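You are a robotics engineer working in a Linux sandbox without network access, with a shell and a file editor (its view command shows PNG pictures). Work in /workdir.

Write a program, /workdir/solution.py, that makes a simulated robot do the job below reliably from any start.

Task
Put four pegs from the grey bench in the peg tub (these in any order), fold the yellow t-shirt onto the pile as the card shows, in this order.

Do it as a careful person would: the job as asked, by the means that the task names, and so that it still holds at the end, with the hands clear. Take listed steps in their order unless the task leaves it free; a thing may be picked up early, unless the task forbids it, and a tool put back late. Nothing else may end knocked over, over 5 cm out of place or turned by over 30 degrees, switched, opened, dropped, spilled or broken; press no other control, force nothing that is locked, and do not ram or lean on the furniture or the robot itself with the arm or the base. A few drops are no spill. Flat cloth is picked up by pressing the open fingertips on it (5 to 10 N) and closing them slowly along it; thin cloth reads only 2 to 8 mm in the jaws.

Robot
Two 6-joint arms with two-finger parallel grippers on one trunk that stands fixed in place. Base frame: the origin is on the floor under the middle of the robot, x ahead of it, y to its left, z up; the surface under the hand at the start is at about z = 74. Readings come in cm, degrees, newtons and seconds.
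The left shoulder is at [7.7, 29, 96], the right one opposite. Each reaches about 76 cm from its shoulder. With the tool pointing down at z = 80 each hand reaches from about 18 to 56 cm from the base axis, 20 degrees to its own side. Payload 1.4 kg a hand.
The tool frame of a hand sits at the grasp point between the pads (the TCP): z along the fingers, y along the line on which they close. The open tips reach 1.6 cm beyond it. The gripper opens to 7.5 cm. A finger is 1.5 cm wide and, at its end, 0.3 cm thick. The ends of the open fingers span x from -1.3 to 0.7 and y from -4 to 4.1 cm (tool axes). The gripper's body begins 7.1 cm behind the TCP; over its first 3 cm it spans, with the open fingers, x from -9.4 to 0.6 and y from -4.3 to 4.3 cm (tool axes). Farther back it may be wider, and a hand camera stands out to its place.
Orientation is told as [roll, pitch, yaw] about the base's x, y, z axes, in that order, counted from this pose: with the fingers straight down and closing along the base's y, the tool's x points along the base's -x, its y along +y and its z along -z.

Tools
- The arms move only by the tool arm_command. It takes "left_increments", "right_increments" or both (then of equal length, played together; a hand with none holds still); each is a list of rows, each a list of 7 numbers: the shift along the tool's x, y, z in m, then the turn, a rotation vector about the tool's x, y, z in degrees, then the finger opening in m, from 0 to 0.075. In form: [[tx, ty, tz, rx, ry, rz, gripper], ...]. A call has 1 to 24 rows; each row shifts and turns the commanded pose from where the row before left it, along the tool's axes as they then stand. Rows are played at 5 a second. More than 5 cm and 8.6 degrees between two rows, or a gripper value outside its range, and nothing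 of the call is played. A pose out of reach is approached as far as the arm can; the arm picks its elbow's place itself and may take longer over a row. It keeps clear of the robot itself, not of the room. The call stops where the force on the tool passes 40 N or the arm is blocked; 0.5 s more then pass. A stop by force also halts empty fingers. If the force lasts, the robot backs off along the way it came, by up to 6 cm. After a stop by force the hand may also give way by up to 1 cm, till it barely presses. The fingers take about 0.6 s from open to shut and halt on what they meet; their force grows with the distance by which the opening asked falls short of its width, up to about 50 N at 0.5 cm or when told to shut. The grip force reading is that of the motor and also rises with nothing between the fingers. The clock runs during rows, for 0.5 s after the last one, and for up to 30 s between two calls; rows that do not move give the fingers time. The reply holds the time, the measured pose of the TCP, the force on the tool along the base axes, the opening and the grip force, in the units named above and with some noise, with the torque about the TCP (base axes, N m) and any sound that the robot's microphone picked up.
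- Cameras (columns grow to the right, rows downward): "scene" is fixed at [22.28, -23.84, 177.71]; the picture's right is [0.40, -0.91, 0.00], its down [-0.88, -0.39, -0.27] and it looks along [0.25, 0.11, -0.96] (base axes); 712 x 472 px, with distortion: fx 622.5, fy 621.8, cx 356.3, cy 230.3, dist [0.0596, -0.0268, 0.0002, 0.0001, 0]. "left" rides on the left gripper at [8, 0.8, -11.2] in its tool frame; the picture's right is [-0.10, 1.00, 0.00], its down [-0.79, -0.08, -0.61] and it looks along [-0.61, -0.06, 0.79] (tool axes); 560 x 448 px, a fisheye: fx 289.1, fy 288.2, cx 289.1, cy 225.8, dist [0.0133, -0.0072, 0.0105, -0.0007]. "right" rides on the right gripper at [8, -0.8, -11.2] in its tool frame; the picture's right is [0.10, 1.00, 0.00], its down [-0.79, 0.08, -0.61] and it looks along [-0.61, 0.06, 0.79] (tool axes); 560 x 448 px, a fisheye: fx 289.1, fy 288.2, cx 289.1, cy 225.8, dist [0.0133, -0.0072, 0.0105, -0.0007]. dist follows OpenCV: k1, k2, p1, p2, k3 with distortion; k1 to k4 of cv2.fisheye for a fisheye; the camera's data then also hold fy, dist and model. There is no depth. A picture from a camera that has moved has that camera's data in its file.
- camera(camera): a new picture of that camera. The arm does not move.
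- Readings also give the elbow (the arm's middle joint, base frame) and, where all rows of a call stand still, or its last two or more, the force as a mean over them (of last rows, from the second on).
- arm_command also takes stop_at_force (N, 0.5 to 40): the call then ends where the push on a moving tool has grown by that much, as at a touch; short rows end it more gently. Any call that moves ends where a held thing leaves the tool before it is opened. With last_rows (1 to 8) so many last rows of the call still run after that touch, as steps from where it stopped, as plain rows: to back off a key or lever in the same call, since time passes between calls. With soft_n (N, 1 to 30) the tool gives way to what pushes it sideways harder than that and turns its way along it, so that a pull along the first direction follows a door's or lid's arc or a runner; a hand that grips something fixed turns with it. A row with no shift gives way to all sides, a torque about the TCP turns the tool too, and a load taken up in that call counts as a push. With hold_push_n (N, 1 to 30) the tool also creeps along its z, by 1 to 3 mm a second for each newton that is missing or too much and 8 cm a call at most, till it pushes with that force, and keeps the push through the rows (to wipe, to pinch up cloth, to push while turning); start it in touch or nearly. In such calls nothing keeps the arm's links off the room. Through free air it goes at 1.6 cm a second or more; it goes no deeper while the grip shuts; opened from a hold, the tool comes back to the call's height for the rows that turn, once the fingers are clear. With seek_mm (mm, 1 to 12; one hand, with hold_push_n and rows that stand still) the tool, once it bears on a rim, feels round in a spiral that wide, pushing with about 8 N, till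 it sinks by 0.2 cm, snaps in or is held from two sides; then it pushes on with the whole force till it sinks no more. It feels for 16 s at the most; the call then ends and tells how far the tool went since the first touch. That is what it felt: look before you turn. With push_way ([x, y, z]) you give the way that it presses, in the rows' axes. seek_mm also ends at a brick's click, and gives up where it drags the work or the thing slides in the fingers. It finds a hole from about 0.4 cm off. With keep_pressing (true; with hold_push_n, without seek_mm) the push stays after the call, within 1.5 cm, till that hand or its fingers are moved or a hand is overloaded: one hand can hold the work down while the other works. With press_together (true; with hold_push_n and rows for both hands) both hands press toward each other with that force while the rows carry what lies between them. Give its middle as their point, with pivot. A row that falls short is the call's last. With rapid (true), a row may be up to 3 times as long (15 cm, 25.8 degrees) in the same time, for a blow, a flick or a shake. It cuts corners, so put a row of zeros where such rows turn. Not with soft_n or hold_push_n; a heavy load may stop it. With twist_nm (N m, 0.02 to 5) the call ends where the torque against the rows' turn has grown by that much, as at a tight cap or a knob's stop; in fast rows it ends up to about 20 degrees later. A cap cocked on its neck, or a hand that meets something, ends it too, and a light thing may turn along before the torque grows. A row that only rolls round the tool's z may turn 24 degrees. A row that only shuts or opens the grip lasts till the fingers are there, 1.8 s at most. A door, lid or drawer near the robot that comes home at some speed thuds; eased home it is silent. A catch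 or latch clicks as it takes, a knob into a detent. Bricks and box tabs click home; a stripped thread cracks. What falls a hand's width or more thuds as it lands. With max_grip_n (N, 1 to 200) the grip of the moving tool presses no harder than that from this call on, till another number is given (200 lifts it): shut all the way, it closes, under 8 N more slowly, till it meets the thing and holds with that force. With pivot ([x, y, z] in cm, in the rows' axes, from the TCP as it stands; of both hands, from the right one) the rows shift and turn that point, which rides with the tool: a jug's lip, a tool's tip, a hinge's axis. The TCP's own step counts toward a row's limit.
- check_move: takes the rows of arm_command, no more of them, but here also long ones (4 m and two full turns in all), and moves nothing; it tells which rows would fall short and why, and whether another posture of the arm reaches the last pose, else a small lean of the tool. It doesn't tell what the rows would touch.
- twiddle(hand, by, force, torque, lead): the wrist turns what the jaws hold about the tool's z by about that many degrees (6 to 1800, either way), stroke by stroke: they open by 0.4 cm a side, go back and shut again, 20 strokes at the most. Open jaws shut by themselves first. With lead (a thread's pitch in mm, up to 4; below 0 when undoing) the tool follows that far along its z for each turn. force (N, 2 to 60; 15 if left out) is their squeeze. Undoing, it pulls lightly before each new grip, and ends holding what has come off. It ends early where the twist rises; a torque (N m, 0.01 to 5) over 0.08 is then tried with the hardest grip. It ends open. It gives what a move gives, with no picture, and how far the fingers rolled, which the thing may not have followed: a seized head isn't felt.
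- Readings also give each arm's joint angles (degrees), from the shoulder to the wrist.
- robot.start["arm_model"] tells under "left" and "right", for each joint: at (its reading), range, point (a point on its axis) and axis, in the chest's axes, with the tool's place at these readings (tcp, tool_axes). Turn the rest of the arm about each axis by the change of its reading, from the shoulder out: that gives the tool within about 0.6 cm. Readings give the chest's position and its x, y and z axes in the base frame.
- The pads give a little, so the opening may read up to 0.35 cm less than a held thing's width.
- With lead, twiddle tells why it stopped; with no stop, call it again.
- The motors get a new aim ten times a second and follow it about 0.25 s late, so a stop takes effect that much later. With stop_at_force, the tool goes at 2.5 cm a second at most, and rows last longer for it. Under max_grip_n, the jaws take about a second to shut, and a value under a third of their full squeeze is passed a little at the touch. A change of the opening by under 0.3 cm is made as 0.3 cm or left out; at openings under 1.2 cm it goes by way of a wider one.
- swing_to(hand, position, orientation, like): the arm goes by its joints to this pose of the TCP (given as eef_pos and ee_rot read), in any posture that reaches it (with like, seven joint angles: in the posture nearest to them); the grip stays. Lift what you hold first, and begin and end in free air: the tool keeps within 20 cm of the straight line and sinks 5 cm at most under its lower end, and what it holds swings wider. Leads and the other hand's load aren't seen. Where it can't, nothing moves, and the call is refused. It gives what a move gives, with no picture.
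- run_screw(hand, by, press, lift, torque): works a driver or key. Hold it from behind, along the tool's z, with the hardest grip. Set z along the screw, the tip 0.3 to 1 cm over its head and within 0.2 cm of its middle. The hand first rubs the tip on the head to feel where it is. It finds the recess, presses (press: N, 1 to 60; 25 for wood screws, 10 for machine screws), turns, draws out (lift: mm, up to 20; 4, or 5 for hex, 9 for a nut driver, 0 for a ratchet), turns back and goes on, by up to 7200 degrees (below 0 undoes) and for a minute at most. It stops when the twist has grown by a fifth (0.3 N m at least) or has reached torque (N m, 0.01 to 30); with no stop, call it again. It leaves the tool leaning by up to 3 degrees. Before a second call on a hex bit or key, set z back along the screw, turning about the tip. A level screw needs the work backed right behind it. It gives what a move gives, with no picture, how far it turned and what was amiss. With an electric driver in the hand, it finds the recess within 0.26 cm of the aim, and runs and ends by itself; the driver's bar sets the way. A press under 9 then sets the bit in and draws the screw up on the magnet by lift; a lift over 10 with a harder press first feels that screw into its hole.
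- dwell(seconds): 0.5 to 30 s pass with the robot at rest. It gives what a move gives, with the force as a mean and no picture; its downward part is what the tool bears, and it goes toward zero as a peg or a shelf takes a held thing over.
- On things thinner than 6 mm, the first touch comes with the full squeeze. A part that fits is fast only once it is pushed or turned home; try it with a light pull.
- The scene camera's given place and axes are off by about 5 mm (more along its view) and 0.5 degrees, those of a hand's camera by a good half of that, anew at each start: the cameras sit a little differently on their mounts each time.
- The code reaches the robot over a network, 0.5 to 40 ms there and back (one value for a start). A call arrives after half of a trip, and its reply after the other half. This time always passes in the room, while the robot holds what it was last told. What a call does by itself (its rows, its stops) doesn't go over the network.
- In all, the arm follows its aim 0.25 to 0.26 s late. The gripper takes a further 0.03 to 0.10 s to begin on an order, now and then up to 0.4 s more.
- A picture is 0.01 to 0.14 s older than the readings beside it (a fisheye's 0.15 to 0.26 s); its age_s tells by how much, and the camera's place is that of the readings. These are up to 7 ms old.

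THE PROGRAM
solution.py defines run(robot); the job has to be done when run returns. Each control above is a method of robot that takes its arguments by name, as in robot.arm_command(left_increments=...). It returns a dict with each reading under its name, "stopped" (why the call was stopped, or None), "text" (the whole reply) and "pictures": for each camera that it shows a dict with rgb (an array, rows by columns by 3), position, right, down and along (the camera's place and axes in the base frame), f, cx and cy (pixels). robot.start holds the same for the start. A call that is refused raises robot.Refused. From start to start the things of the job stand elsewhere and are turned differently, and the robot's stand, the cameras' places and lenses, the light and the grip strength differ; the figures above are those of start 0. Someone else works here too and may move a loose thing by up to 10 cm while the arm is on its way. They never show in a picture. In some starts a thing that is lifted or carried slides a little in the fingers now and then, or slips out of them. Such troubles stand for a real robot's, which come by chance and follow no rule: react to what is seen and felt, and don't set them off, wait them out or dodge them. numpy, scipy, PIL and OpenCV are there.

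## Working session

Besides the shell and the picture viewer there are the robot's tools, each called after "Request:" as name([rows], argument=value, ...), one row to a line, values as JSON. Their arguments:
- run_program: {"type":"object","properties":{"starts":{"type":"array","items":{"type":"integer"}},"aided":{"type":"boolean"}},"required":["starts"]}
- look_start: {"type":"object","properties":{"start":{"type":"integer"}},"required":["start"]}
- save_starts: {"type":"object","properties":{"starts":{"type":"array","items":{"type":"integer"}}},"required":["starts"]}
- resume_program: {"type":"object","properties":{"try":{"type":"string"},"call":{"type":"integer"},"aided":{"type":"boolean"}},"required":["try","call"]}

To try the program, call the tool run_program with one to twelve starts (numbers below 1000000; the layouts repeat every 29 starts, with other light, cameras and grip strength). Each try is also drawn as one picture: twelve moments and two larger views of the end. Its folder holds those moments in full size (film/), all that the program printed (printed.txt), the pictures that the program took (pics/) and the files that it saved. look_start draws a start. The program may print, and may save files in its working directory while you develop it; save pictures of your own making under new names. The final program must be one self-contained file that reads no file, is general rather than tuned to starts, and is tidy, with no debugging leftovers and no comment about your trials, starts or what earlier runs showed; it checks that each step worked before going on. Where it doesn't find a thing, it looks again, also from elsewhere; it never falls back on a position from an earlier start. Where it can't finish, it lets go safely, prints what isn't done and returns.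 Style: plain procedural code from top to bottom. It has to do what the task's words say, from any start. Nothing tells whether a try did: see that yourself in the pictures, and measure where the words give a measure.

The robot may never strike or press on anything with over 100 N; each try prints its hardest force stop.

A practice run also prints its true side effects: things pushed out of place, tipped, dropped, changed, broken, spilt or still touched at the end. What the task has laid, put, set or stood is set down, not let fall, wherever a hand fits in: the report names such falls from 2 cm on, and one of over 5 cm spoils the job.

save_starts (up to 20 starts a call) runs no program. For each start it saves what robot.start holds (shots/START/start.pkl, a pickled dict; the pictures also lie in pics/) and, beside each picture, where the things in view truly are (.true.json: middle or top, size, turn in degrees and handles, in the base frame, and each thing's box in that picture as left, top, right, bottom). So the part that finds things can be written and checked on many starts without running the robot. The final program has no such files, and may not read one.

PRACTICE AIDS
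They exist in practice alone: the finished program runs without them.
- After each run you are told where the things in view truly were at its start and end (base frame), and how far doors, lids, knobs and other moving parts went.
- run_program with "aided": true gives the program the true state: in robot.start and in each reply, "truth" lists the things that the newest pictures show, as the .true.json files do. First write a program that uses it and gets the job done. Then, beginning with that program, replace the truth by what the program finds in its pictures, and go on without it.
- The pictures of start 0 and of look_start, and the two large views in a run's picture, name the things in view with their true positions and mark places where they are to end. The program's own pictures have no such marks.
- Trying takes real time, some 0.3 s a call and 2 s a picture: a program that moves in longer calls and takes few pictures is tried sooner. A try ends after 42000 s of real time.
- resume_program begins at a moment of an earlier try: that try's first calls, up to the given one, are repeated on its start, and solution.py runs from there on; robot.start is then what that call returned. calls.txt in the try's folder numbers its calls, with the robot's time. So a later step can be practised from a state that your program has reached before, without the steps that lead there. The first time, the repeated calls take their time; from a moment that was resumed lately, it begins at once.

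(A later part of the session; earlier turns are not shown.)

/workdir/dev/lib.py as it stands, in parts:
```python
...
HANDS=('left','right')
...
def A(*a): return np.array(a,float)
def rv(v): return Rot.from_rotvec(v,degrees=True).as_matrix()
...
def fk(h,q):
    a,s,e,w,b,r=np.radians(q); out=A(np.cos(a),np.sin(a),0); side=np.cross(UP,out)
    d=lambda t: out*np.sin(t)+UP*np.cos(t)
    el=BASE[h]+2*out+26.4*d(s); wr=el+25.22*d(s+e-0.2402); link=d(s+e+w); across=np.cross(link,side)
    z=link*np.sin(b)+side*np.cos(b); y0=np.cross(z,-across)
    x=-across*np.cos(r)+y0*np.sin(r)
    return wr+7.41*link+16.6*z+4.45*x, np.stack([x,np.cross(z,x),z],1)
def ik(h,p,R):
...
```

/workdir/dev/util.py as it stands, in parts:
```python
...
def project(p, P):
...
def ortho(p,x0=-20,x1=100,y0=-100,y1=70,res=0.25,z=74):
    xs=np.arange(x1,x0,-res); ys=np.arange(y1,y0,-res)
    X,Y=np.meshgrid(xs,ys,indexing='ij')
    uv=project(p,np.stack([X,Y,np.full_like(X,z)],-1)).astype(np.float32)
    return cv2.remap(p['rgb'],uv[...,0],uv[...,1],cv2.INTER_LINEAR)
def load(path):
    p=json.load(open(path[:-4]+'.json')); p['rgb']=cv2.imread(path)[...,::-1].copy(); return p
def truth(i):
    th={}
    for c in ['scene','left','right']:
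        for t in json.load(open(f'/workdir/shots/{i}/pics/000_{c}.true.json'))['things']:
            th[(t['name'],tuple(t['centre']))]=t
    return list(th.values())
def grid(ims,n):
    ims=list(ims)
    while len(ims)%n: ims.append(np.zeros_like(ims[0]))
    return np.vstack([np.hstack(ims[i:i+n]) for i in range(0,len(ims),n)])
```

```bash
cd /workdir && cat dev/lib.py && cat dev/e3.py && cat dev/util.py dev/mk.sh dev/fake.py dev/sheet.py
```

```text
import time, json, numpy as np, cv2
from scipy.spatial.transform import Rotation as Rot
DOWN=np.diag([-1.,1,-1])
HANDS=('left','right')
BASE={'left':np.array([6.,30,96]),'right':np.array([6.,-30,96])}
LO=np.array([-145,-85,16,-87.5,5,-116.]); HI=np.array([145,115,173,87.5,175,116.])
UP=np.array([0,0,1.])
S={}
def A(*a): return np.array(a,float)
def rv(v): return Rot.from_rotvec(v,degrees=True).as_matrix()
def wrap(a): return (a+180)%360-180
def unit(a): return A(np.cos(np.radians(a)),np.sin(np.radians(a)))
def ang(v): return np.degrees(np.arctan2(v[1],v[0]))
def tool(yaw=0,tilt=0,toward=None):
    t=np.radians(yaw if toward is None else toward)
    return rv(A(np.sin(t),-np.cos(t),0)*tilt)@rv([0,0,yaw])@DOWN
def fk(h,q):
    a,s,e,w,b,r=np.radians(q); out=A(np.cos(a),np.sin(a),0); side=np.cross(UP,out)
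    d=lambda t: out*np.sin(t)+UP*np.cos(t)
    el=BASE[h]+2*out+26.4*d(s); wr=el+25.22*d(s+e-0.2402); link=d(s+e+w); across=np.cross(link,side)
    z=link*np.sin(b)+side*np.cos(b); y0=np.cross(z,-across)
    x=-across*np.cos(r)+y0*np.sin(r)
    return wr+7.41*link+16.6*z+4.45*x, np.stack([x,np.cross(z,x),z],1)
def ik(h,p,R):
    z=R[:,2]; c=p-16.6*z-4.45*R[:,0]-BASE[h]; a=np.arctan2(c[1],c[0]); out=A(np.cos(a),np.sin(a),0); side=A(-out[1],out[0],0)
    pitch=np.arctan2(z@out,z[2])%(2*np.pi); b=np.arccos(np.clip(z@side,-1,1))
    u=c@out-2-7.41*np.sin(pitch); v=c[2]-7.41*np.cos(pitch)
    k=(u*u+v*v-26.4**2-25.22**2)/(2*26.4*25.22)
    if abs(k)>1: return None
    e=np.arccos(k); s=np.arctan2(u,v)-np.arctan2(25.22*np.sin(e),26.4+25.22*k); e+=0.2402
    link=out*np.sin(pitch)+UP*np.cos(pitch); x0=-np.cross(link,side)
    r=np.arctan2(R[:,0]@np.cross(z,x0),R[:,0]@x0)
    q=np.degrees([a,s,e,pitch-s-e,b,r])
    return q if (q>=LO).all() and (q<=HI).all() else None
def azim(h,p): return ang(np.asarray(p)[:2]-BASE[h][:2])
def reach(h,p,yaw,flip=True,tmin=0,tmax=90,emin=30):
    """least-leaning tool orientation with this yaw that reaches p"""
    p=np.array(p,float); az=azim(h,p)
    if flip: yaw=az+(yaw-az+90)%180-90
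    for t in np.arange(tmin,tmax+1,2.):
        R=tool(yaw,t,az); q=ik(h,p,R)
        if q is not None and q[2]>emin: return R
def begin(robot):
    S['robot']=robot; S['r']=robot.start; S['t0']=time.time()
    if 'left_eef_pos' not in robot.start: S['r']=robot.dwell(seconds=0.5)
    S['grip']={h:(0 if S['r'][h+'_width']<1.5 else min(7.5,S['r'][h+'_width'])) for h in HANDS}
    S['cmd']={h:pose(h) for h in HANDS}
def pose(h):
    r=S['r']
    return np.array(r[h+'_eef_pos']), Rot.from_euler('xyz',r[h+'_ee_rot'],degrees=True).as_matrix()@DOWN
def turn(Ra,Rb): return Rot.from_matrix(Ra.T@Rb).as_rotvec(degrees=True)
def line(a,b,v=4.8,w=8.3,n=None):
    d=turn(a[1],b[1])
    n=n or int(max(1,np.ceil(np.linalg.norm(b[0]-a[0])/v),np.ceil(np.linalg.norm(d)/w)))
    return [(a[0]+(b[0]-a[0])*k/n, a[1]@rv(d*k/n)) for k in range(1,n+1)]
def through(a,ways,v=4.8,w=8.3):
    out=[]
    for b in ways:
        b=(np.array(b[0],float),a[1] if b[1] is None else b[1]); out+=line(a,b,v,w); a=b
    return out
def joints(h):
    q=S['r'][h+'_joint angles']; s=-1 if h=='left' else 1
    q0=ik(h,*S['cmd'][h])
    return q0
def sweep(h,a,b,v=4.8,w=8.3):
    qa,qb=ik(h,*a),ik(h,*b)
    if qa is None or qb is None:
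        print('   no ik',h,a[0],b[0],qa is None,qb is None); return line(a,b,v,w)
    for n in range(1,80):
        P=[a]+[fk(h,qa+(qb-qa)*k/n) for k in range(1,n)]+[b]
        if all(np.linalg.norm(x[0]-y[0])<=v and np.linalg.norm(turn(x[1],y[1]))<=w for x,y in zip(P,P[1:])): return P[1:]
def play(paths,grips=None,**kw):
    rows={}
    n=max(len(p) for p in paths.values())
    for h,path in paths.items():
        p,R=S['cmd'][h]; rows[h]=[]
        path=path+[path[-1]]*(n-len(path))
        for k,(q,Q) in enumerate(path):
            g=grips[h][min(k,len(grips[h])-1)] if grips and h in grips else S['grip'][h]
            rows[h].append([*map(float,R.T@(q-p)/100),*map(float,turn(R,Q)),float(g)/100])
            p,R=q,Q
        S['grip'][h]=g; S['cmd'][h]=(p,R)
    for i in range(0,n,24):
        S['r']=S['robot'].arm_command(**{h+'_increments':rows[h][i:i+24] for h in rows},**kw)
        if S['r']['stopped']:
            if 'stop_at_force' not in kw: print('   STOP',S['r']['stopped'])
            for h in rows: S['cmd'][h]=pose(h)
            break
    return S['r']
def go(h,p,R=None,v=4.8,g=None,**kw):
    return play({h:through(S['cmd'][h],[(p,R)],v)},None if g is None else {h:[g]},**kw)
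def fly(g=None,**to):
    return play({h:sweep(h,S['cmd'][h],(np.array(b[0],float),b[1])) for h,b in to.items()},g and {h:[g[h]] for h in g})
def grip(h,g,n=1,**kw):
    hs=[h] if isinstance(h,str) else h
    return play({h:[S['cmd'][h]]*n for h in hs},{h:list(np.linspace(S['grip'][h],g,n+1)[1:]) for h in hs},**kw)
def pic(c):
    r=S['robot'].camera(camera=c); S['truth']=r.get('truth'); return r['pictures'][c]
def things(name):
    return [t for t in S['r'].get('truth') or [] if t['name']==name]
def shirt():
    return (things('yellow t-shirt') or [None])[0]
def show(tag,h):
    r=S['r']; t=shirt() or {}
    print(f"{tag:8s} t={r['time']} real={time.time()-S['t0']:.0f}",h[0],r[h+'_eef_pos'],'err',(pose(h)[0]-S['cmd'][h][0]).round(1),turn(S['cmd'][h][1],pose(h)[1]).round(1),'F',r[h+'_wrist_force'],'w',r[h+'_width'],r[h+'_gripper_force'],'|',str([t.get('own_corners'),t.get('neck')]).replace(' ',''),t.get('top_z'),t.get('lies_open'))
PARK={'left':(A(25,48,100),tool(35,10)),'right':(A(25,-48,100),tool(-35,10))}
KEYS=[[30.86, 12.53, 33.96, -19.86], [29.77, 40.07, 35.45, -24.6], [28.21, 43.24, 30.17, -14.44], [35.35, 26.34, 32.21, -9.25], [31.48, 34.74, 25.94, -36.1], [27.23, 44.43, 34.1, -19.91], [36.17, 25.21, 27.19, -2.27], [32.45, 22.61, 26.57, -6.2], [34.16, 19.85, 26.72, -6.26], [28.36, 42.94, 33.92, -20.25], [26.68, 45.06, 30.95, -12.48], [28.11, 27.82, 26.86, -5.36], [27.76, 43.7, 30.04, -14.47], [36.21, 21.04, 26.31, -7.23], [30.42, 13.69, 26.58, -6.7], [25.44, 47.05, 31.32, -11.35], [27.28, -1.53, 25.48, -39.45], [29.51, 15.84, 29.53, -15.62], [22.85, 49.37, 31.72, -10.39], [34.57, 19.1, 26.5, -6.94], [22.83, 49.37, 27.13, -4.15], [30.81, 37.39, 34.42, -32.9], [27.75, 43.7, 28.72, -16.97], [34.7, 18.91, 31.33, -11.64], [23.97, 48.47, 26.8, -5.71], [33.62, 20.65, 31.07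, -12.12], [33.31, 21.17, 31.93, -9.67], [27.17, -3.85, 28.43, -39.93], [34.81, 36.01, 27.25, 3.29]]
def layout():
    r=S['robot'].start
    return int(np.argmin(np.abs(np.array(KEYS)-(r['left_eef_pos'][:2]+r['right_eef_pos'][:2])).sum(1)))
def aim(h,cam,target,roll):
    v=np.array(target,float)-cam; v/=np.linalg.norm(v)
    y=np.cross(UP,v); y/=np.linalg.norm(y); F=np.stack([np.cross(y,v),y,v],1)
    R=F@rv([0,0,roll])@rv([0,15,0])
    return np.array(cam,float)-R@A(8,0.8 if h=='left' else -0.8,-11.2),R
def touch(h,xy,R,g):
    fly({h:g},**{h:(A(*xy,80),R)})
    go(h,[*xy,77.2]); go(h,[*xy,75.2],v=0.7)
    p=pose(h)[0]; print('touch',h,p,'tilt',round(np.degrees(np.arccos(min(1,-R[2,2])))),'F',S['r'][h+'_wrist_force'],'err',turn(R,pose(h)[1]).round(1))
    go(h,[*xy,84])
    return p[2]
def pegs_truth():
    pegs=things('peg'); tub=np.array(things('peg tub')[0]['centre'][:2])
    for k,pg in enumerate(pegs):
        c=np.array(pg['centre'][:2])
        h=min(HANDS,key=lambda h:max(np.linalg.norm(c-BASE[h][:2]),np.linalg.norm(tub-BASE[h][:2])))
        o=HANDS[h=='left']
        R=reach(h,[*c,80],pg['yaw'])
        fly({h:4},**{h:(A(*c,88),reach(h,[*c,88],pg['yaw'])),o:PARK[o]}); pic(h)
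        go(h,[*c,80],R); pic(h)
        go(h,[*c,76.2-1.6*(1+R[2,2])]); grip(h,0); show('peg',h); pic(h)
        az=azim(h,tub); t=tub+unit(az+90)*(1.1 if k%2 else -1.1)
        Rt=reach(h,[*t,84],az)
        go(h,[*c,86],reach(h,[*c,86],pg['yaw'])); fly(**{h:(A(*t,84),Rt)}); pic(h)
        go(h,[*t,77.5+(1.6 if k>1 else 0)-1.6*(1+Rt[2,2])]); show('in',h); grip(h,2.6); pic(h)
        go(h,[*t,84]); pic(h); print([(p['centre'],p['yaw'],p['tilt']) for p in things('peg')])
VAR={14:0,12:0,13:1,15:1,18:2,24:2,25:3,26:4,6:5,0:3,2:1,8:2}
def run(robot):
    begin(robot); L=layout(); V=VAR[L]; print('layout',L,'variant',V)
    t=shirt(); c=np.array(t['centre'][:2]); th=ang(np.array(t['own_corners'][3][:2])-c)-ang([-5.3,11.1])
    M=rv([0,0,th])[:2,:2]; W=lambda x,y: c+M@(A(x,y)-A(44.6,-19.5))
    fly(**PARK); pic('scene')
    mid=np.mean([p['centre'][:2] for p in things('peg')],0)
    for h in HANDS:
        az=azim(h,mid)
        for back,z,dy,tm in [(0,100,0,0),(10,100,0,15),(15,110,0,25),(0,92,50,0),(0,92,-50,0),(5,100,90,10),(5,100,-90,10),(12,88,0,25)]:
            p=A(*(mid-unit(az)*back),z); R=reach(h,p,az+dy,False,tm)
            if R is not None:
                fly(**{h:(p,R)}); pic(h); print('cal',h,S['r'][h+'_joint angles'])
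        fly(**{h:PARK[h]})
    pegs_truth()
    fly(**PARK); pic('scene')
    for h,xy in [('left',(38,10)),('left',(45,0)),('right',(38,5)),('right',(46,3))]:
        for dy in (0,80):
            touch(h,xy,reach(h,[*xy,80],azim(h,xy)+dy,False),4)
        fly(**{h:PARK[h]})
    edge=th+ang([-4,-7.8])
    g,close,w=[(W(37.2,-12.3),edge,5),(W(38.6,-9.8),edge,3.5),(W(36.3,-11.8),edge+90,5),(W(53.3,-16.3),th+60,4),(W(35,-21.5),th+90,4),(W(41.5,-28.5),th+160,4)][V]
    h='right'; R=reach(h,[*g,82],close-90)
    fly({h:w},right=(A(*g,82),R)); pic(h)
    z=75.6-1.6*(1+R[2,2])
    go(h,[*g,z],v=2.5); show('down',h); pic(h)
    grip(h,0); show('shut',h); pic(h)
    hi=(A(42,0,131),tool(azim(h,(42,0)),76))
    up=through(S['cmd'][h],[(A(*g,90),reach(h,[*g,90],close-90))])
    play({'right':up+sweep(h,up[-1],hi),'left':sweep('left',S['cmd']['left'],aim('left',A(24,28,111),A(45,0,104),90))}); show('high',h)
    pic('left'); pic('scene'); pic('right')
    ways=[]
    for k in range(1,7):
        p=A(42-k*0.3,-38*k/6,131-52*(k/6)**0.8); ways.append((p,tool(azim(h,p),76-66*(k/6)**0.8)))
    play({'right':through(S['cmd'][h],ways)}); show('laid',h); pic('right')
    grip(h,5); fly(right=(A(36,-30,98),tool(0,10))); show('free',h); pic('scene'); pic('right')
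    for k in range(2):
        S['r']=robot.dwell(seconds=1); show('wait',h)
import cv2, numpy as np, pickle, json
def project(p, P):
    P=np.asarray(P,float); d=P-np.asarray(p['position'])
    x=d@np.asarray(p['right']); y=d@np.asarray(p['down']); z=d@np.asarray(p['along'])
    k=p['dist']
    if p['model']=='fisheye':
        r=np.hypot(x,y)+1e-9; t=np.arctan2(r,z); t2=t*t
        s=t*(1+t2*(k[0]+t2*(k[1]+t2*(k[2]+t2*k[3]))))/r
        u,v=x*s,y*s; ok=t<1.15
    else:
        ok=z>1; z=np.where(ok,z,1); a,b=x/z,y/z; r2=a*a+b*b; ok&=r2<1.2
        s=1+r2*(k[0]+r2*(k[1]+r2*k[4]))
        u=a*s+2*k[2]*a*b+k[3]*(r2+2*a*a); v=b*s+k[2]*(r2+2*b*b)+2*k[3]*a*b
    return np.stack([np.where(ok,p['cx']+p['f']*u,-1e4),np.where(ok,p['cy']+p['fy']*v,-1e4)],-1)
def ortho(p,x0=-20,x1=100,y0=-100,y1=70,res=0.25,z=74):
    xs=np.arange(x1,x0,-res); ys=np.arange(y1,y0,-res)
    X,Y=np.meshgrid(xs,ys,indexing='ij')
    uv=project(p,np.stack([X,Y,np.full_like(X,z)],-1)).astype(np.float32)
    return cv2.remap(p['rgb'],uv[...,0],uv[...,1],cv2.INTER_LINEAR)
def load(path):
    p=json.load(open(path[:-4]+'.json')); p['rgb']=cv2.imread(path)[...,::-1].copy(); return p
def truth(i):
    th={}
    for c in ['scene','left','right']:
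        for t in json.load(open(f'/workdir/shots/{i}/pics/000_{c}.true.json'))['things']:
            th[(t['name'],tuple(t['centre']))]=t
    return list(th.values())
def grid(ims,n):
    ims=list(ims)
    while len(ims)%n: ims.append(np.zeros_like(ims[0]))
    return np.vstack([np.hstack(ims[i:i+n]) for i in range(0,len(ims),n)])
#!/bin/bash
cd /workdir; cat dev/lib.py dev/$1.py > solution.py; python3 -c "import ast;ast.parse(open('solution.py').read())"; date
"""Dry run of solution.py against a kinematic stand-in, to catch coding errors."""
import sys,pickle,importlib.util,numpy as np
sys.path.insert(0,'/workdir/dev')
import util
from scipy.spatial.transform import Rotation as Rot
spec=importlib.util.spec_from_file_location('sol','/workdir/solution.py'); sol=importlib.util.module_from_spec(spec); spec.loader.exec_module(sol)
D=np.diag([-1.,1,-1])
class Fake:
    class Refused(Exception): pass
    def __init__(s,i):
        s.start=pickle.load(open(f'/workdir/shots/{i}/start.pkl','rb')); s.start['truth']=util.truth(i); s.r=dict(s.start); s.t=0
        s.P={h:[np.array(s.r[h+'_eef_pos']),Rot.from_euler('xyz',s.r[h+'_ee_rot'],degrees=True).as_matrix()@D] for h in('left','right')}
    def reply(s):
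        for h,(p,R) in s.P.items():
            s.r[h+'_eef_pos']=list(map(float,p.round(2))); s.r[h+'_ee_rot']=list(map(float,Rot.from_matrix(R@D).as_euler('xyz',degrees=True)))
        s.r['time']=round(s.t,1); return dict(s.r)
    def arm_command(s,**k):
        for h in s.P:
            rows=k.get(h+'_increments')
            if rows is None: continue
            assert 1<=len(rows)<=24; m=3 if k.get('rapid') else 1
            for r in rows:
                assert np.linalg.norm(r[:3])<=0.05*m and np.linalg.norm(r[3:6])<=8.6*m and 0<=r[6]<=0.075,r
                p,R=s.P[h]; s.P[h]=[p+R@np.array(r[:3])*100,R@Rot.from_rotvec(r[3:6],degrees=True).as_matrix()]; s.r[h+'_width']=max(r[6]*100,0.4)
                if sol.ik(h,*s.P[h]) is None: print('   !! unreachable',h,s.P[h][0].round(1),s.P[h][1][:,2].round(2))
            n=len(rows)
        s.t+=n*0.2+0.5; return s.reply()
    def camera(s,camera): return {'pictures':{camera:s.start['pictures'][camera]},'truth':s.start['truth']}
    def dwell(s,seconds): s.t+=seconds; return s.reply()
for i in sys.argv[1:]: sol.run(Fake(int(i)))
import sys,glob,cv2,numpy as np
sys.path.insert(0,'/workdir/dev')
from util import grid
def sheet(files,out,n=4,w=480,h=340):
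    ims=[]
    for f in files:
        im=cv2.imread(f); s=min(w/im.shape[1],h/im.shape[0]); im=cv2.resize(im,None,fx=s,fy=s,interpolation=cv2.INTER_AREA if s<1 else cv2.INTER_CUBIC)
        c=np.zeros((h,w,3),np.uint8); c[:im.shape[0],:im.shape[1]]=im[:h,:w]
        cv2.putText(c,f.split('/')[-1][:-4],(3,14),0,0.5,(255,255,0),1); ims.append(c)
    cv2.imwrite(out,grid(ims,n))
if __name__=='__main__':
    d=sys.argv[1]; lo=int(sys.argv[2]) if len(sys.argv)>2 else 1; hi=int(sys.argv[3]) if len(sys.argv)>3 else 9999
    n=int(sys.argv[4]) if len(sys.argv)>4 else 4
    fs=[f for f in sorted(glob.glob(d+'/pics/*.png')) if lo<=int(f.split('/')[-1].split('_')[0])<=hi]
    w=min(560,1800//n)
    sheet(fs,'/workdir/tmp/s.png',n,w,int(w*0.78)); print(len(fs))
```

View /workdir/start0/pics/000_scene.png

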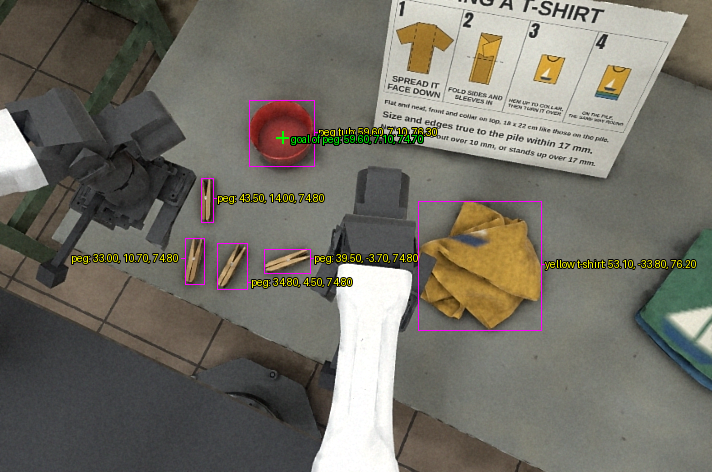

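View /workdir/tmp/card.png

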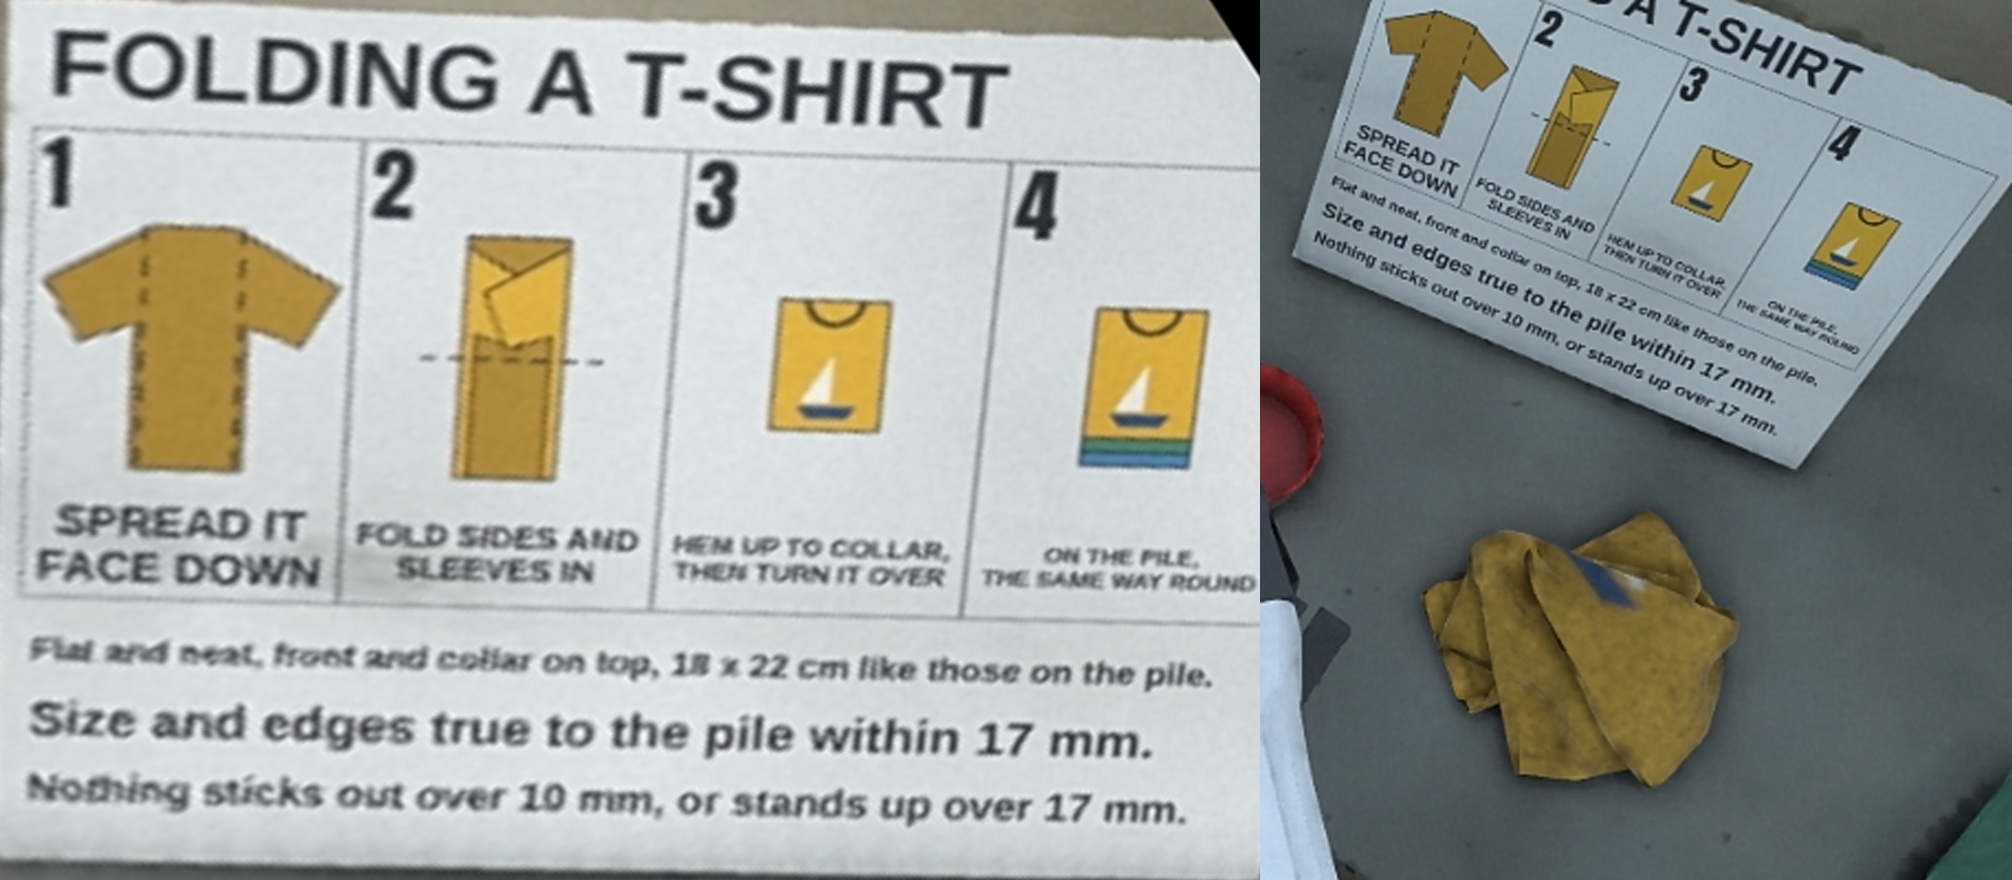

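```bash
cd /workdir && ls runs/007_start26 runs/007_start26/pics | head -150 | tr '\n' ' '; cat runs/007_start26/printed.txt | tail -12 | cut -c1-330; cat dev/cal1.py
```

```text
runs/007_start26: calls.txt film film.png pics printed.txt solution.py  runs/007_start26/pics: 000_left.json 000_left.png 000_right.json 000_right.png 000_scene.json 000_scene.png 002_scene.json 002_scene.png 004_left.json 004_left.png 006_left.json 006_left.png 008_left.json 008_left.png 011_left.json 011_left.png 013_left.json 013_left.png 016_left.json 016_left.png 018_left.json 018_left.png 021_left.json 021_left.png 025_right.json 025_right.png 027_right.json 027_right.png 029_right.json 029_right.png 031_right.json 031_right.png 034_right.json 034_right.png 036_right.json 036_right.png 039_right.json 039_right.png 041_right.json 041_right.png 045_left.json 045_left.png 047_left.json 047_left.png 050_left.json 050_left.png 054_left.json 054_left.png 057_left.json 057_left.png 059_left.json 059_left.png 062_left.json 062_left.png 064_left.json 064_left.png 067_left.json 067_left.png 071_left.json 071_left.png 074_left.json 074_left.png 076_left.json 076_left.png 079_left.json 079_left.png 081_left.json 081_left.png 084_left.json 084_left.png 088_left.json 088_left.png 091_left.json 091_left.png 093_left.json 093_left.png 095_left.json 095_left.png 098_left.json 098_left.png 101_left.json 101_left.png 104_left.json 104_left.png 108_left.json 108_left.png 110_left.json 110_left.png 113_scene.json 113_scene.png 159_right.json 159_right.png 161_right.json 161_right.png 163_right.json 163_right.png 165_left.json 165_left.png 166_scene.json 166_scene.png 167_right.json 167_right.png 169_right.json 169_right.png 172_scene.json 172_scene.png 173_right.json 173_right.png touch left [44.93 -0.12 75.95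] tilt 0 F [0.1, 0.9, 9.6] err [-0.   0.5  0.1]
touch right [38.02  5.   75.87] tilt 0 F [-1.1, -0.5, 9.8] err [-0.3  0.  -0. ]
touch right [38.17  4.86 75.97] tilt 0 F [-0.2, 0.3, 9.9] err [-0.   0.5  0.3]
touch right [46.05  3.03 75.86] tilt 10 F [0.6, 3.5, 9.5] err [-0.4 -0.2 -0.1]
touch right [45.99  2.92 75.92] tilt 2 F [-5.1, -4.2, 7.8] err [0. 0. 0.]
down     t=169.3 real=153 r [48.61, -24.09, 75.85] err [0.1 0.1 0.2] [-0.4 -0.1 -0.1] F [3.3, 0.2, 5.9] w 4.0 0.0 | [[[52.6,-26.6,74.2],[58.7,-25.3,74.2],[59.6,-32.6,74.1],[57.2,-13.5,74.2]],[63.6,-23.7,74.2]] 80.6 0.22
shut     t=170.2 real=179 r [48.47, -24.1, 75.86] err [-0.   0.1  0.3] [ 0.   0.1 -0.1] F [-6.1, 0.3, 3.6] w 0.33 56.8 | [[[52.6,-26.4,74.1],[58.7,-25.3,74.2],[59.6,-32.6,74.1],[57.2,-13.5,74.2]],[63.6,-23.7,74.2]] 80.5 0.21
high     t=175.5 real=272 r [42.09, -0.15, 130.56] err [ 0.1 -0.2 -0.4] [-0.1  1.2  0.6] F [1.7, 1.6, 1.6] w 0.3 57.1 | [[[41.0,-1.4,125.6],[44.3,-7.2,117.9],[53.4,3.7,93.5],[34.0,3.1,96.3]],[43.2,3.8,92.6]] 132.4 0.12
laid     t=179.5 real=353 r [40.2, -38.02, 78.91] err [ 0.  -0.  -0.1] [-0.2  0.1 -0.6] F [-1.9, 0.6, 2.1] w 0.3 57.0 | [[[40.8,-35.7,74.1],[40.6,-32.4,74.2],[52.8,-10.4,74.1],[33.5,-9.9,74.4]],[43.7,-7.9,74.2]] 79.8 0.32
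free     t=181.9 real=382 r [36.01, -30.17, 97.77] err [ 0.  -0.2 -0.2] [-0.2  0.1  0.1] F [0.3, 0.2, -2.9] w 5.03 0.0 | [[[40.8,-35.7,74.2],[40.6,-32.4,74.2],[52.8,-10.4,74.1],[33.5,-9.9,74.4]],[43.7,-7.9,74.2]] 79.8 0.33
wait     t=183.5 real=384 r [36.02, -30.17, 97.79] err [ 0.  -0.2 -0.2] [-0.2 -0.   0.1] F [0.3, -0.6, -1.9] w 5.03 0.0 | [[[40.8,-35.7,74.2],[40.6,-32.4,74.2],[52.8,-10.4,74.1],[33.5,-9.9,74.4]],[43.7,-7.9,74.2]] 79.8 0.33
wait     t=185.0 real=385 r [36.02, -30.17, 97.8] err [ 0.  -0.2 -0.2] [-0.2 -0.   0.1] F [0.6, -1.0, -1.7] w 5.03 0.1 | [[[40.8,-35.7,74.2],[40.6,-32.4,74.2],[52.8,-10.4,74.1],[33.5,-9.9,74.4]],[43.7,-7.9,74.2]] 79.8 0.33
import sys,glob; sys.path.insert(0,'dev')
from util import *
from lib import *
data=[]; ims=[]
for st in [14,12,13,15,18,24,25,26,6,0,2,8]:
    d=f'runs/007_start{st}/'
    cal=[l.split()[1] for l in open(d+'printed.txt') if l.startswith('cal')]
    fs=[f for f in sorted(glob.glob(d+'pics/*.png')) if 'scene' not in f]
    fs=fs[:2]+fs[2:2+len(cal)]
    P=np.array([t['centre'] for t in truth(st) if t['name']=='peg']); P[:,2]=75.0
    for f in fs:
        p=load(f); h='left' if 'left' in f else 'right'
        im=cv2.GaussianBlur(p['rgb'],(0,0),0.8).astype(np.float32)+4
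        uv=project(p,P)
        g=project(p,np.array([[*(P[:,:2].mean(0)+[a,b]),74] for a in range(0,12,2) for b in range(-8,9,2)])).astype(int)
        g=g[(g[:,0]>0)&(g[:,0]<560)&(g[:,1]>0)&(g[:,1]<448)]
        if len(g)<5: continue
        c=im[g[:,1],g[:,0]]; c=c[c.sum(1)>=np.median(c.sum(1))]; ref=np.median(c,0); n=np.log(im/ref)
        m=((n[...,0]-n[...,2]>0.28)&(n[...,0]-n[...,1]<0.5)&(n[...,0]>-0.7)).astype(np.uint8)
        m=cv2.morphologyEx(m,cv2.MORPH_CLOSE,np.ones((3,3)))
        k,lab,stt,cen=cv2.connectedComponentsWithStats(m)
        obs=[]
        for q,u in zip(P,uv):
            if not(15<u[0]<545 and 15<u[1]<330): continue
            dist=np.linalg.norm(q-p['position']); ex=(289/dist)**2*7.6*1.9
            c=[(np.linalg.norm(cen[j]-u),j) for j in range(1,k) if 0.55*ex<stt[j,4]<1.7*ex and stt[j,0]>0 and stt[j,1]>0]
            if c and min(c)[0]<28: obs.append((q,cen[min(c)[1]]))
        if st==12 and len(ims)<18:
            o=p['rgb'][...,::-1].copy()
            for u in uv: cv2.circle(o,tuple(u.astype(int)),3,(255,0,255),-1)
            for q,c in obs: cv2.circle(o,tuple(c.astype(int)),3,(255,0,0),-1)
            ims.append(cv2.resize(o[:330],None,fx=.55,fy=.55))
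        p.pop('rgb'); data.append((st,h,f,p,obs))
pickle.dump(data,open('tmp/cal.pkl','wb')); cv2.imwrite('tmp/s.png',grid(ims,6))
print(len(data),sum(len(d[4]) for d in data))
```

```bash
cd /workdir && cat > dev/cal2.py <<'E'
import sys; sys.path.insert(0,'dev')
from util import *
from lib import *
from scipy.optimize import least_squares
data=pickle.load(open('tmp/cal.pkl','rb'))
def camtool(h):
    s=1 if h=='left' else -1
    r=A(-0.10*s,1,0); a=A(-0.61,-0.06*s,0.79); a/=np.linalg.norm(a); r-=a*(a@r); r/=np.linalg.norm(r)
    return A(8,0.8*s,-11.2),np.stack([r,np.cross(a,r),a],1)
def toolpose(h,p):
    o,C=camtool(h); W=np.stack([p['right'],p['down'],p['along']],1); R=W@C.T
    return np.array(p['position'])-R@o,R
def withpose(p,pos,W):
    q=dict(p); q['position']=pos; q['right'],q['down'],q['along']=W.T; return q
def model(kind,x,h,p):
    t,R=toolpose(h,p); W=np.stack([p['right'],p['down'],p['along']],1); c=np.array(p['position'])
    if kind=='none': return p
    if kind=='camrot':
        D=R@rv(x[:3])@R.T; return withpose(p,c,D@W)
    if kind=='tcprot':
        D=R@rv(x[:3])@R.T; return withpose(p,t+D@(c-t),D@W)
    if kind=='worldrot':
        D=rv(x[:3]); return withpose(p,t+D@(c-t),D@W)
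    if kind=='tool6':
        D=R@rv(x[:3])@R.T; return withpose(p,t+R@x[3:6]+D@(c-t),D@W)
    if kind in('joint','joint+'):
        q=ik(h,t,R); t0,R0=fk(h,q); t1,R1=fk(h,q+x[:6]); D=R1@R0.T
        D2=R@rv(x[6:9])@R.T if kind=='joint+' else np.eye(3)
        return withpose(p,t1+D@(c-t0),D@D2@W)
N={'none':1,'camrot':3,'tcprot':3,'worldrot':3,'tool6':6,'joint':6,'joint+':9}
out={}
for kind in N:
    allr=[]
    for st in sorted({d[0] for d in data}):
        for h in HANDS:
            D=[d for d in data if d[0]==st and d[1]==h and d[4] and ik(h,*toolpose(h,d[3])) is not None]
            if len(D)<6: continue
            def f(x): return np.concatenate([(project(model(kind,x,h,d[3]),np.array([o[0] for o in d[4]]))-np.array([o[1] for o in d[4]])).ravel() for d in D]+[0.1*x])
            r=least_squares(f,np.zeros(N[kind]),loss='soft_l1',f_scale=1.5)
            e=np.linalg.norm(r.fun[:-N[kind]].reshape(-1,2),axis=1); allr+=list(e); out[kind,st,h]=(r.x,np.median(e),len(e))
    print(kind,np.percentile(allr,[50,75,90]).round(1))
for k,v in out.items():
    if k[0] in('tool6','joint'): print(k,v[0].round(1),round(v[1],1),v[2])
E
python3 dev/cal2.py
```

```text
none [ 8.6 13.1 17.4]
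camrot [ 4.4  8.6 13.7]
tcprot [ 4.4  8.6 13.7]
worldrot [3.2 5.  7.4]
tool6 [ 4.1  8.3 13.1]
joint [2.4 3.8 5.7]
joint+ [2.1 3.2 4.9]
('tool6', 0, 'left') [ 0.3 -2.5 -2.   0.2 -0.1 -0.5] 6.2 33
('tool6', 0, 'right') [ 0.8 -3.4  3.1  0.9  0.6 -0.9] 9.5 31
('tool6', 2, 'left') [-3.9  9.4  1.  -3.2 -2.7 -8.1] 13.5 12
('tool6', 2, 'right') [-1.2 -0.2  2.6 -0.  -0.4  0.1] 1.5 33
('tool6', 6, 'left') [ 1.   4.4  0.3 -0.3  0.4 -0.3] 3.3 29
('tool6', 8, 'left') [ 1.7  1.9 -0.3 -0.5  0.6 -0.2] 3.0 32
('tool6', 8, 'right') [ 0.3  1.1 -3.8  0.  -0.6  0.5] 3.5 28
('tool6', 12, 'left') [2.  0.7 1.1 0.1 0.9 0.1] 3.9 32
('tool6', 12, 'right') [-1.6 -2.9 -1.1  0.7  0.  -0.4] 5.0 32
('tool6', 13, 'left') [ 0.8  0.9  1.1  0.3 -0.1 -0.6] 2.4 35
('tool6', 13, 'right') [-0.9 -0.2 -0.4  0.6 -0.7 -0.2] 2.3 31
('tool6', 14, 'left') [ 0.7  5.1 -0.5 -0.3  1.3  0. ] 8.0 30
('tool6', 14, 'right') [ 2.5  0.2  0.8  0.5 -0.3  0.1] 7.1 26
('tool6', 15, 'left') [ 1.3 -0.9 -0.8 -0.1 -0.   0.2] 3.3 29
('tool6', 15, 'right') [-1.1 -4.1 -0.1  0.2  0.2  0.4] 9.1 28
('tool6', 18, 'left') [ 1.6 -1.  -3.3  0.1 -0.1 -0.3] 3.6 29
('tool6', 18, 'right') [ 0.4  1.5  3.4 -0.   0.2 -0.4] 5.6 27
('tool6', 24, 'left') [-0.   1.9 -0.6  0.8  1.3 -0.9] 6.3 35
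('tool6', 24, 'right') [-0.9 -0.6 -0.1  0.4 -0.3 -0.5] 2.5 30
('tool6', 25, 'left') [ 1.8  1.8 -2.8 -0.2  0.5  0. ] 2.1 33
('tool6', 25, 'right') [-1.7 -0.9 -1.2  0.1 -0.5  0.5] 4.7 23
('tool6', 26, 'left') [ 0.6  3.4  0.9 -0.5  0.9 -0.3] 5.3 35
('tool6', 26, 'right') [-1.1  0.8  0.6  0.7 -0.6 -1.6] 4.6 28
('joint', 0, 'left') [ 0.2 -1.   0.  -0.8  0.1 -2.1] 1.8 33
('joint', 0, 'right') [ 0.6 -0.9  1.3 -3.2  0.4  1.4] 4.5 31
('joint', 2, 'left') [  6.6 -30.9  27.7  -7.1   6.4   1.1] 15.2 12
('joint', 2, 'right') [-0.6  1.3 -1.4  0.5 -0.7  2. ] 1.5 33
('joint', 6, 'left') [ 1.5  2.5 -2.4  3.1  1.7  2. ] 2.7 29
('joint', 8, 'left') [ 2.6  1.2 -1.7  1.8  2.4  1.7] 2.2 32
('joint', 8, 'right') [-0.7  1.4 -0.6  0.2 -0.1 -4.2] 2.7 28
('joint', 12, 'left') [ 1.6  2.2 -2.7  2.1  2.   1.6] 2.6 32
('joint', 12, 'right') [-0.3  0.8 -1.4 -0.4 -1.6 -1.3] 2.1 32
('joint', 13, 'left') [ 2.  -1.   1.   0.2  2.5  3. ] 2.8 35
('joint', 13, 'right') [-0.7  0.9 -1.2  1.  -0.8 -0.8] 1.6 31
('joint', 14, 'left') [ 3.4  2.8 -2.7  4.1  1.5  2.7] 3.2 30
('joint', 14, 'right') [-0.1  0.8 -0.2  0.1  2.1  0.4] 2.2 26
('joint', 15, 'left') [ 0.6  1.1 -1.2 -0.1  1.4  0.2] 1.9 29
('joint', 15, 'right') [ 0.3  0.8 -1.1 -1.7 -0.3  0. ] 1.7 28
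('joint', 18, 'left') [ 1.6  1.  -1.5  0.5  2.4 -1.4] 2.2 29
('joint', 18, 'right') [-0.7  0.1  0.1  0.8 -0.6  3.1] 2.3 27
('joint', 24, 'left') [ 1.9  2.2 -2.1  2.6 -0.3  0.1] 2.7 35
('joint', 24, 'right') [-0.8  0.1 -0.2  0.2 -1.2 -0.5] 3.1 30
('joint', 25, 'left') [ 2.2  1.  -1.3  1.7  2.3 -1. ] 2.0 33
('joint', 25, 'right') [-0.8 -0.6  1.6 -1.3 -1.3 -1.2] 5.9 23
('joint', 26, 'left') [ 1.2 -0.2 -0.1  1.7  0.3  1.7] 3.5 35
('joint', 26, 'right') [-1.3  1.1 -2.5  2.8 -2.2 -0. ] 2.8 28
```

```bash
cd /workdir && python3 - <<'E'
import sys,glob; sys.path.insert(0,'dev')
from util import *
ims=[]
for st in [26,25,13,18,6,14]:
    fs=sorted(glob.glob(f'runs/007_start{st}/pics/*.png'))
    a=cv2.imread(fs[-6]); 
    p=load(fs[-2]); o=ortho(p,15,75,-55,15,0.15)[...,::-1]
    ims.append(np.hstack([cv2.resize(a,(500,400)),o[:400,:466]]))
cv2.imwrite('tmp/s.png',grid(ims,2))
E
```

```text
(no output)
```

View /workdir/tmp/s.png

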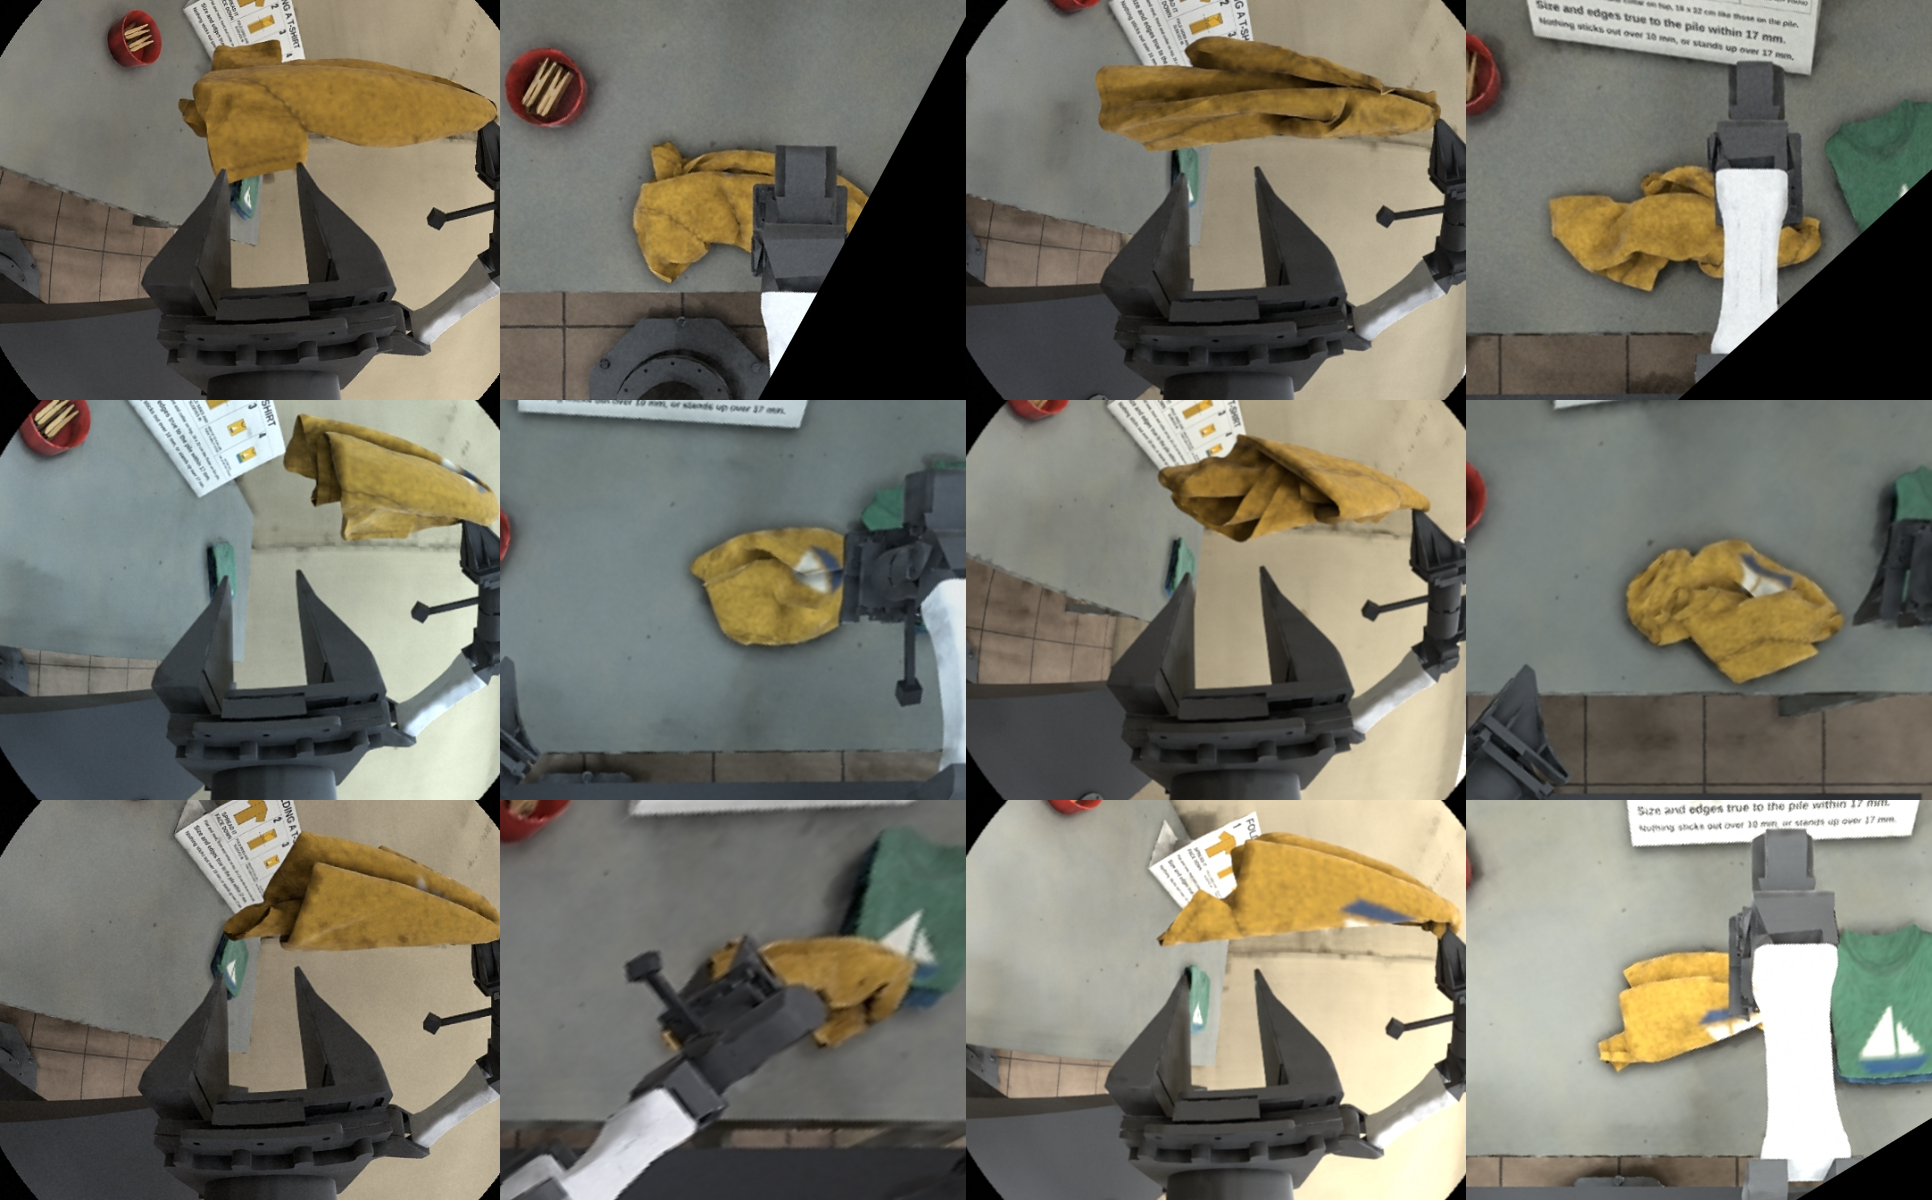

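```bash
cd /workdir && python3 - <<'E'
import sys; sys.path.insert(0,'dev')
from util import *
import collections
for t in truth(0): print({k:v for k,v in t.items() if k not in('box',)})
print(collections.Counter(t['name'] for i in range(29) for t in truth(i)))
E
```

```text
{'name': 'peg', 'centre': [39.5, -3.7, 74.8], 'size': [7.6, 1.6, 1.6], 'yaw': -45.0, 'tilt': 0, 'foot_top_z': [74.0, 75.6]}
{'name': 'peg tub', 'centre': [59.6, 7.1, 76.3], 'size': [11.2, 10.9, 4.5], 'yaw': 25.0, 'tilt': 0, 'foot_top_z': [74.0, 78.5]}
{'name': 'peg', 'centre': [34.8, 4.5, 74.8], 'size': [7.6, 1.6, 1.6], 'yaw': -1.0, 'tilt': 0, 'foot_top_z': [74.0, 75.6]}
{'name': 'peg', 'centre': [43.5, 14.0, 74.8], 'size': [7.6, 1.6, 1.6], 'yaw': 28.0, 'tilt': 0, 'foot_top_z': [74.0, 75.6]}
{'name': 'peg', 'centre': [33.0, 10.7, 74.8], 'size': [7.6, 1.6, 1.6], 'yaw': 17.0, 'tilt': 0, 'foot_top_z': [74.0, 75.6]}
{'name': 'yellow t-shirt', 'centre': [53.1, -33.8, 76.2], 'corners': [[62.0, -27.2, 75.0], [43.9, -24.8, 74.5], [43.3, -39.2, 75.5], [56.7, -42.6, 75.7]], 'top_z': 80.5, 'own_corners': [[49.2, -37.7, 74.3], [53.3, -33.1, 74.2], [58.3, -38.5, 74.1], [45.1, -24.5, 74.2]], 'lies_open': 0.22, 'neck': [56.2, -29.0, 74.2]}
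Counter({'peg': 116, 'peg tub': 29, 'yellow t-shirt': 29, 'folded green t-shirt': 6, 'folded blue t-shirt': 5, 'folding card': 3})
```

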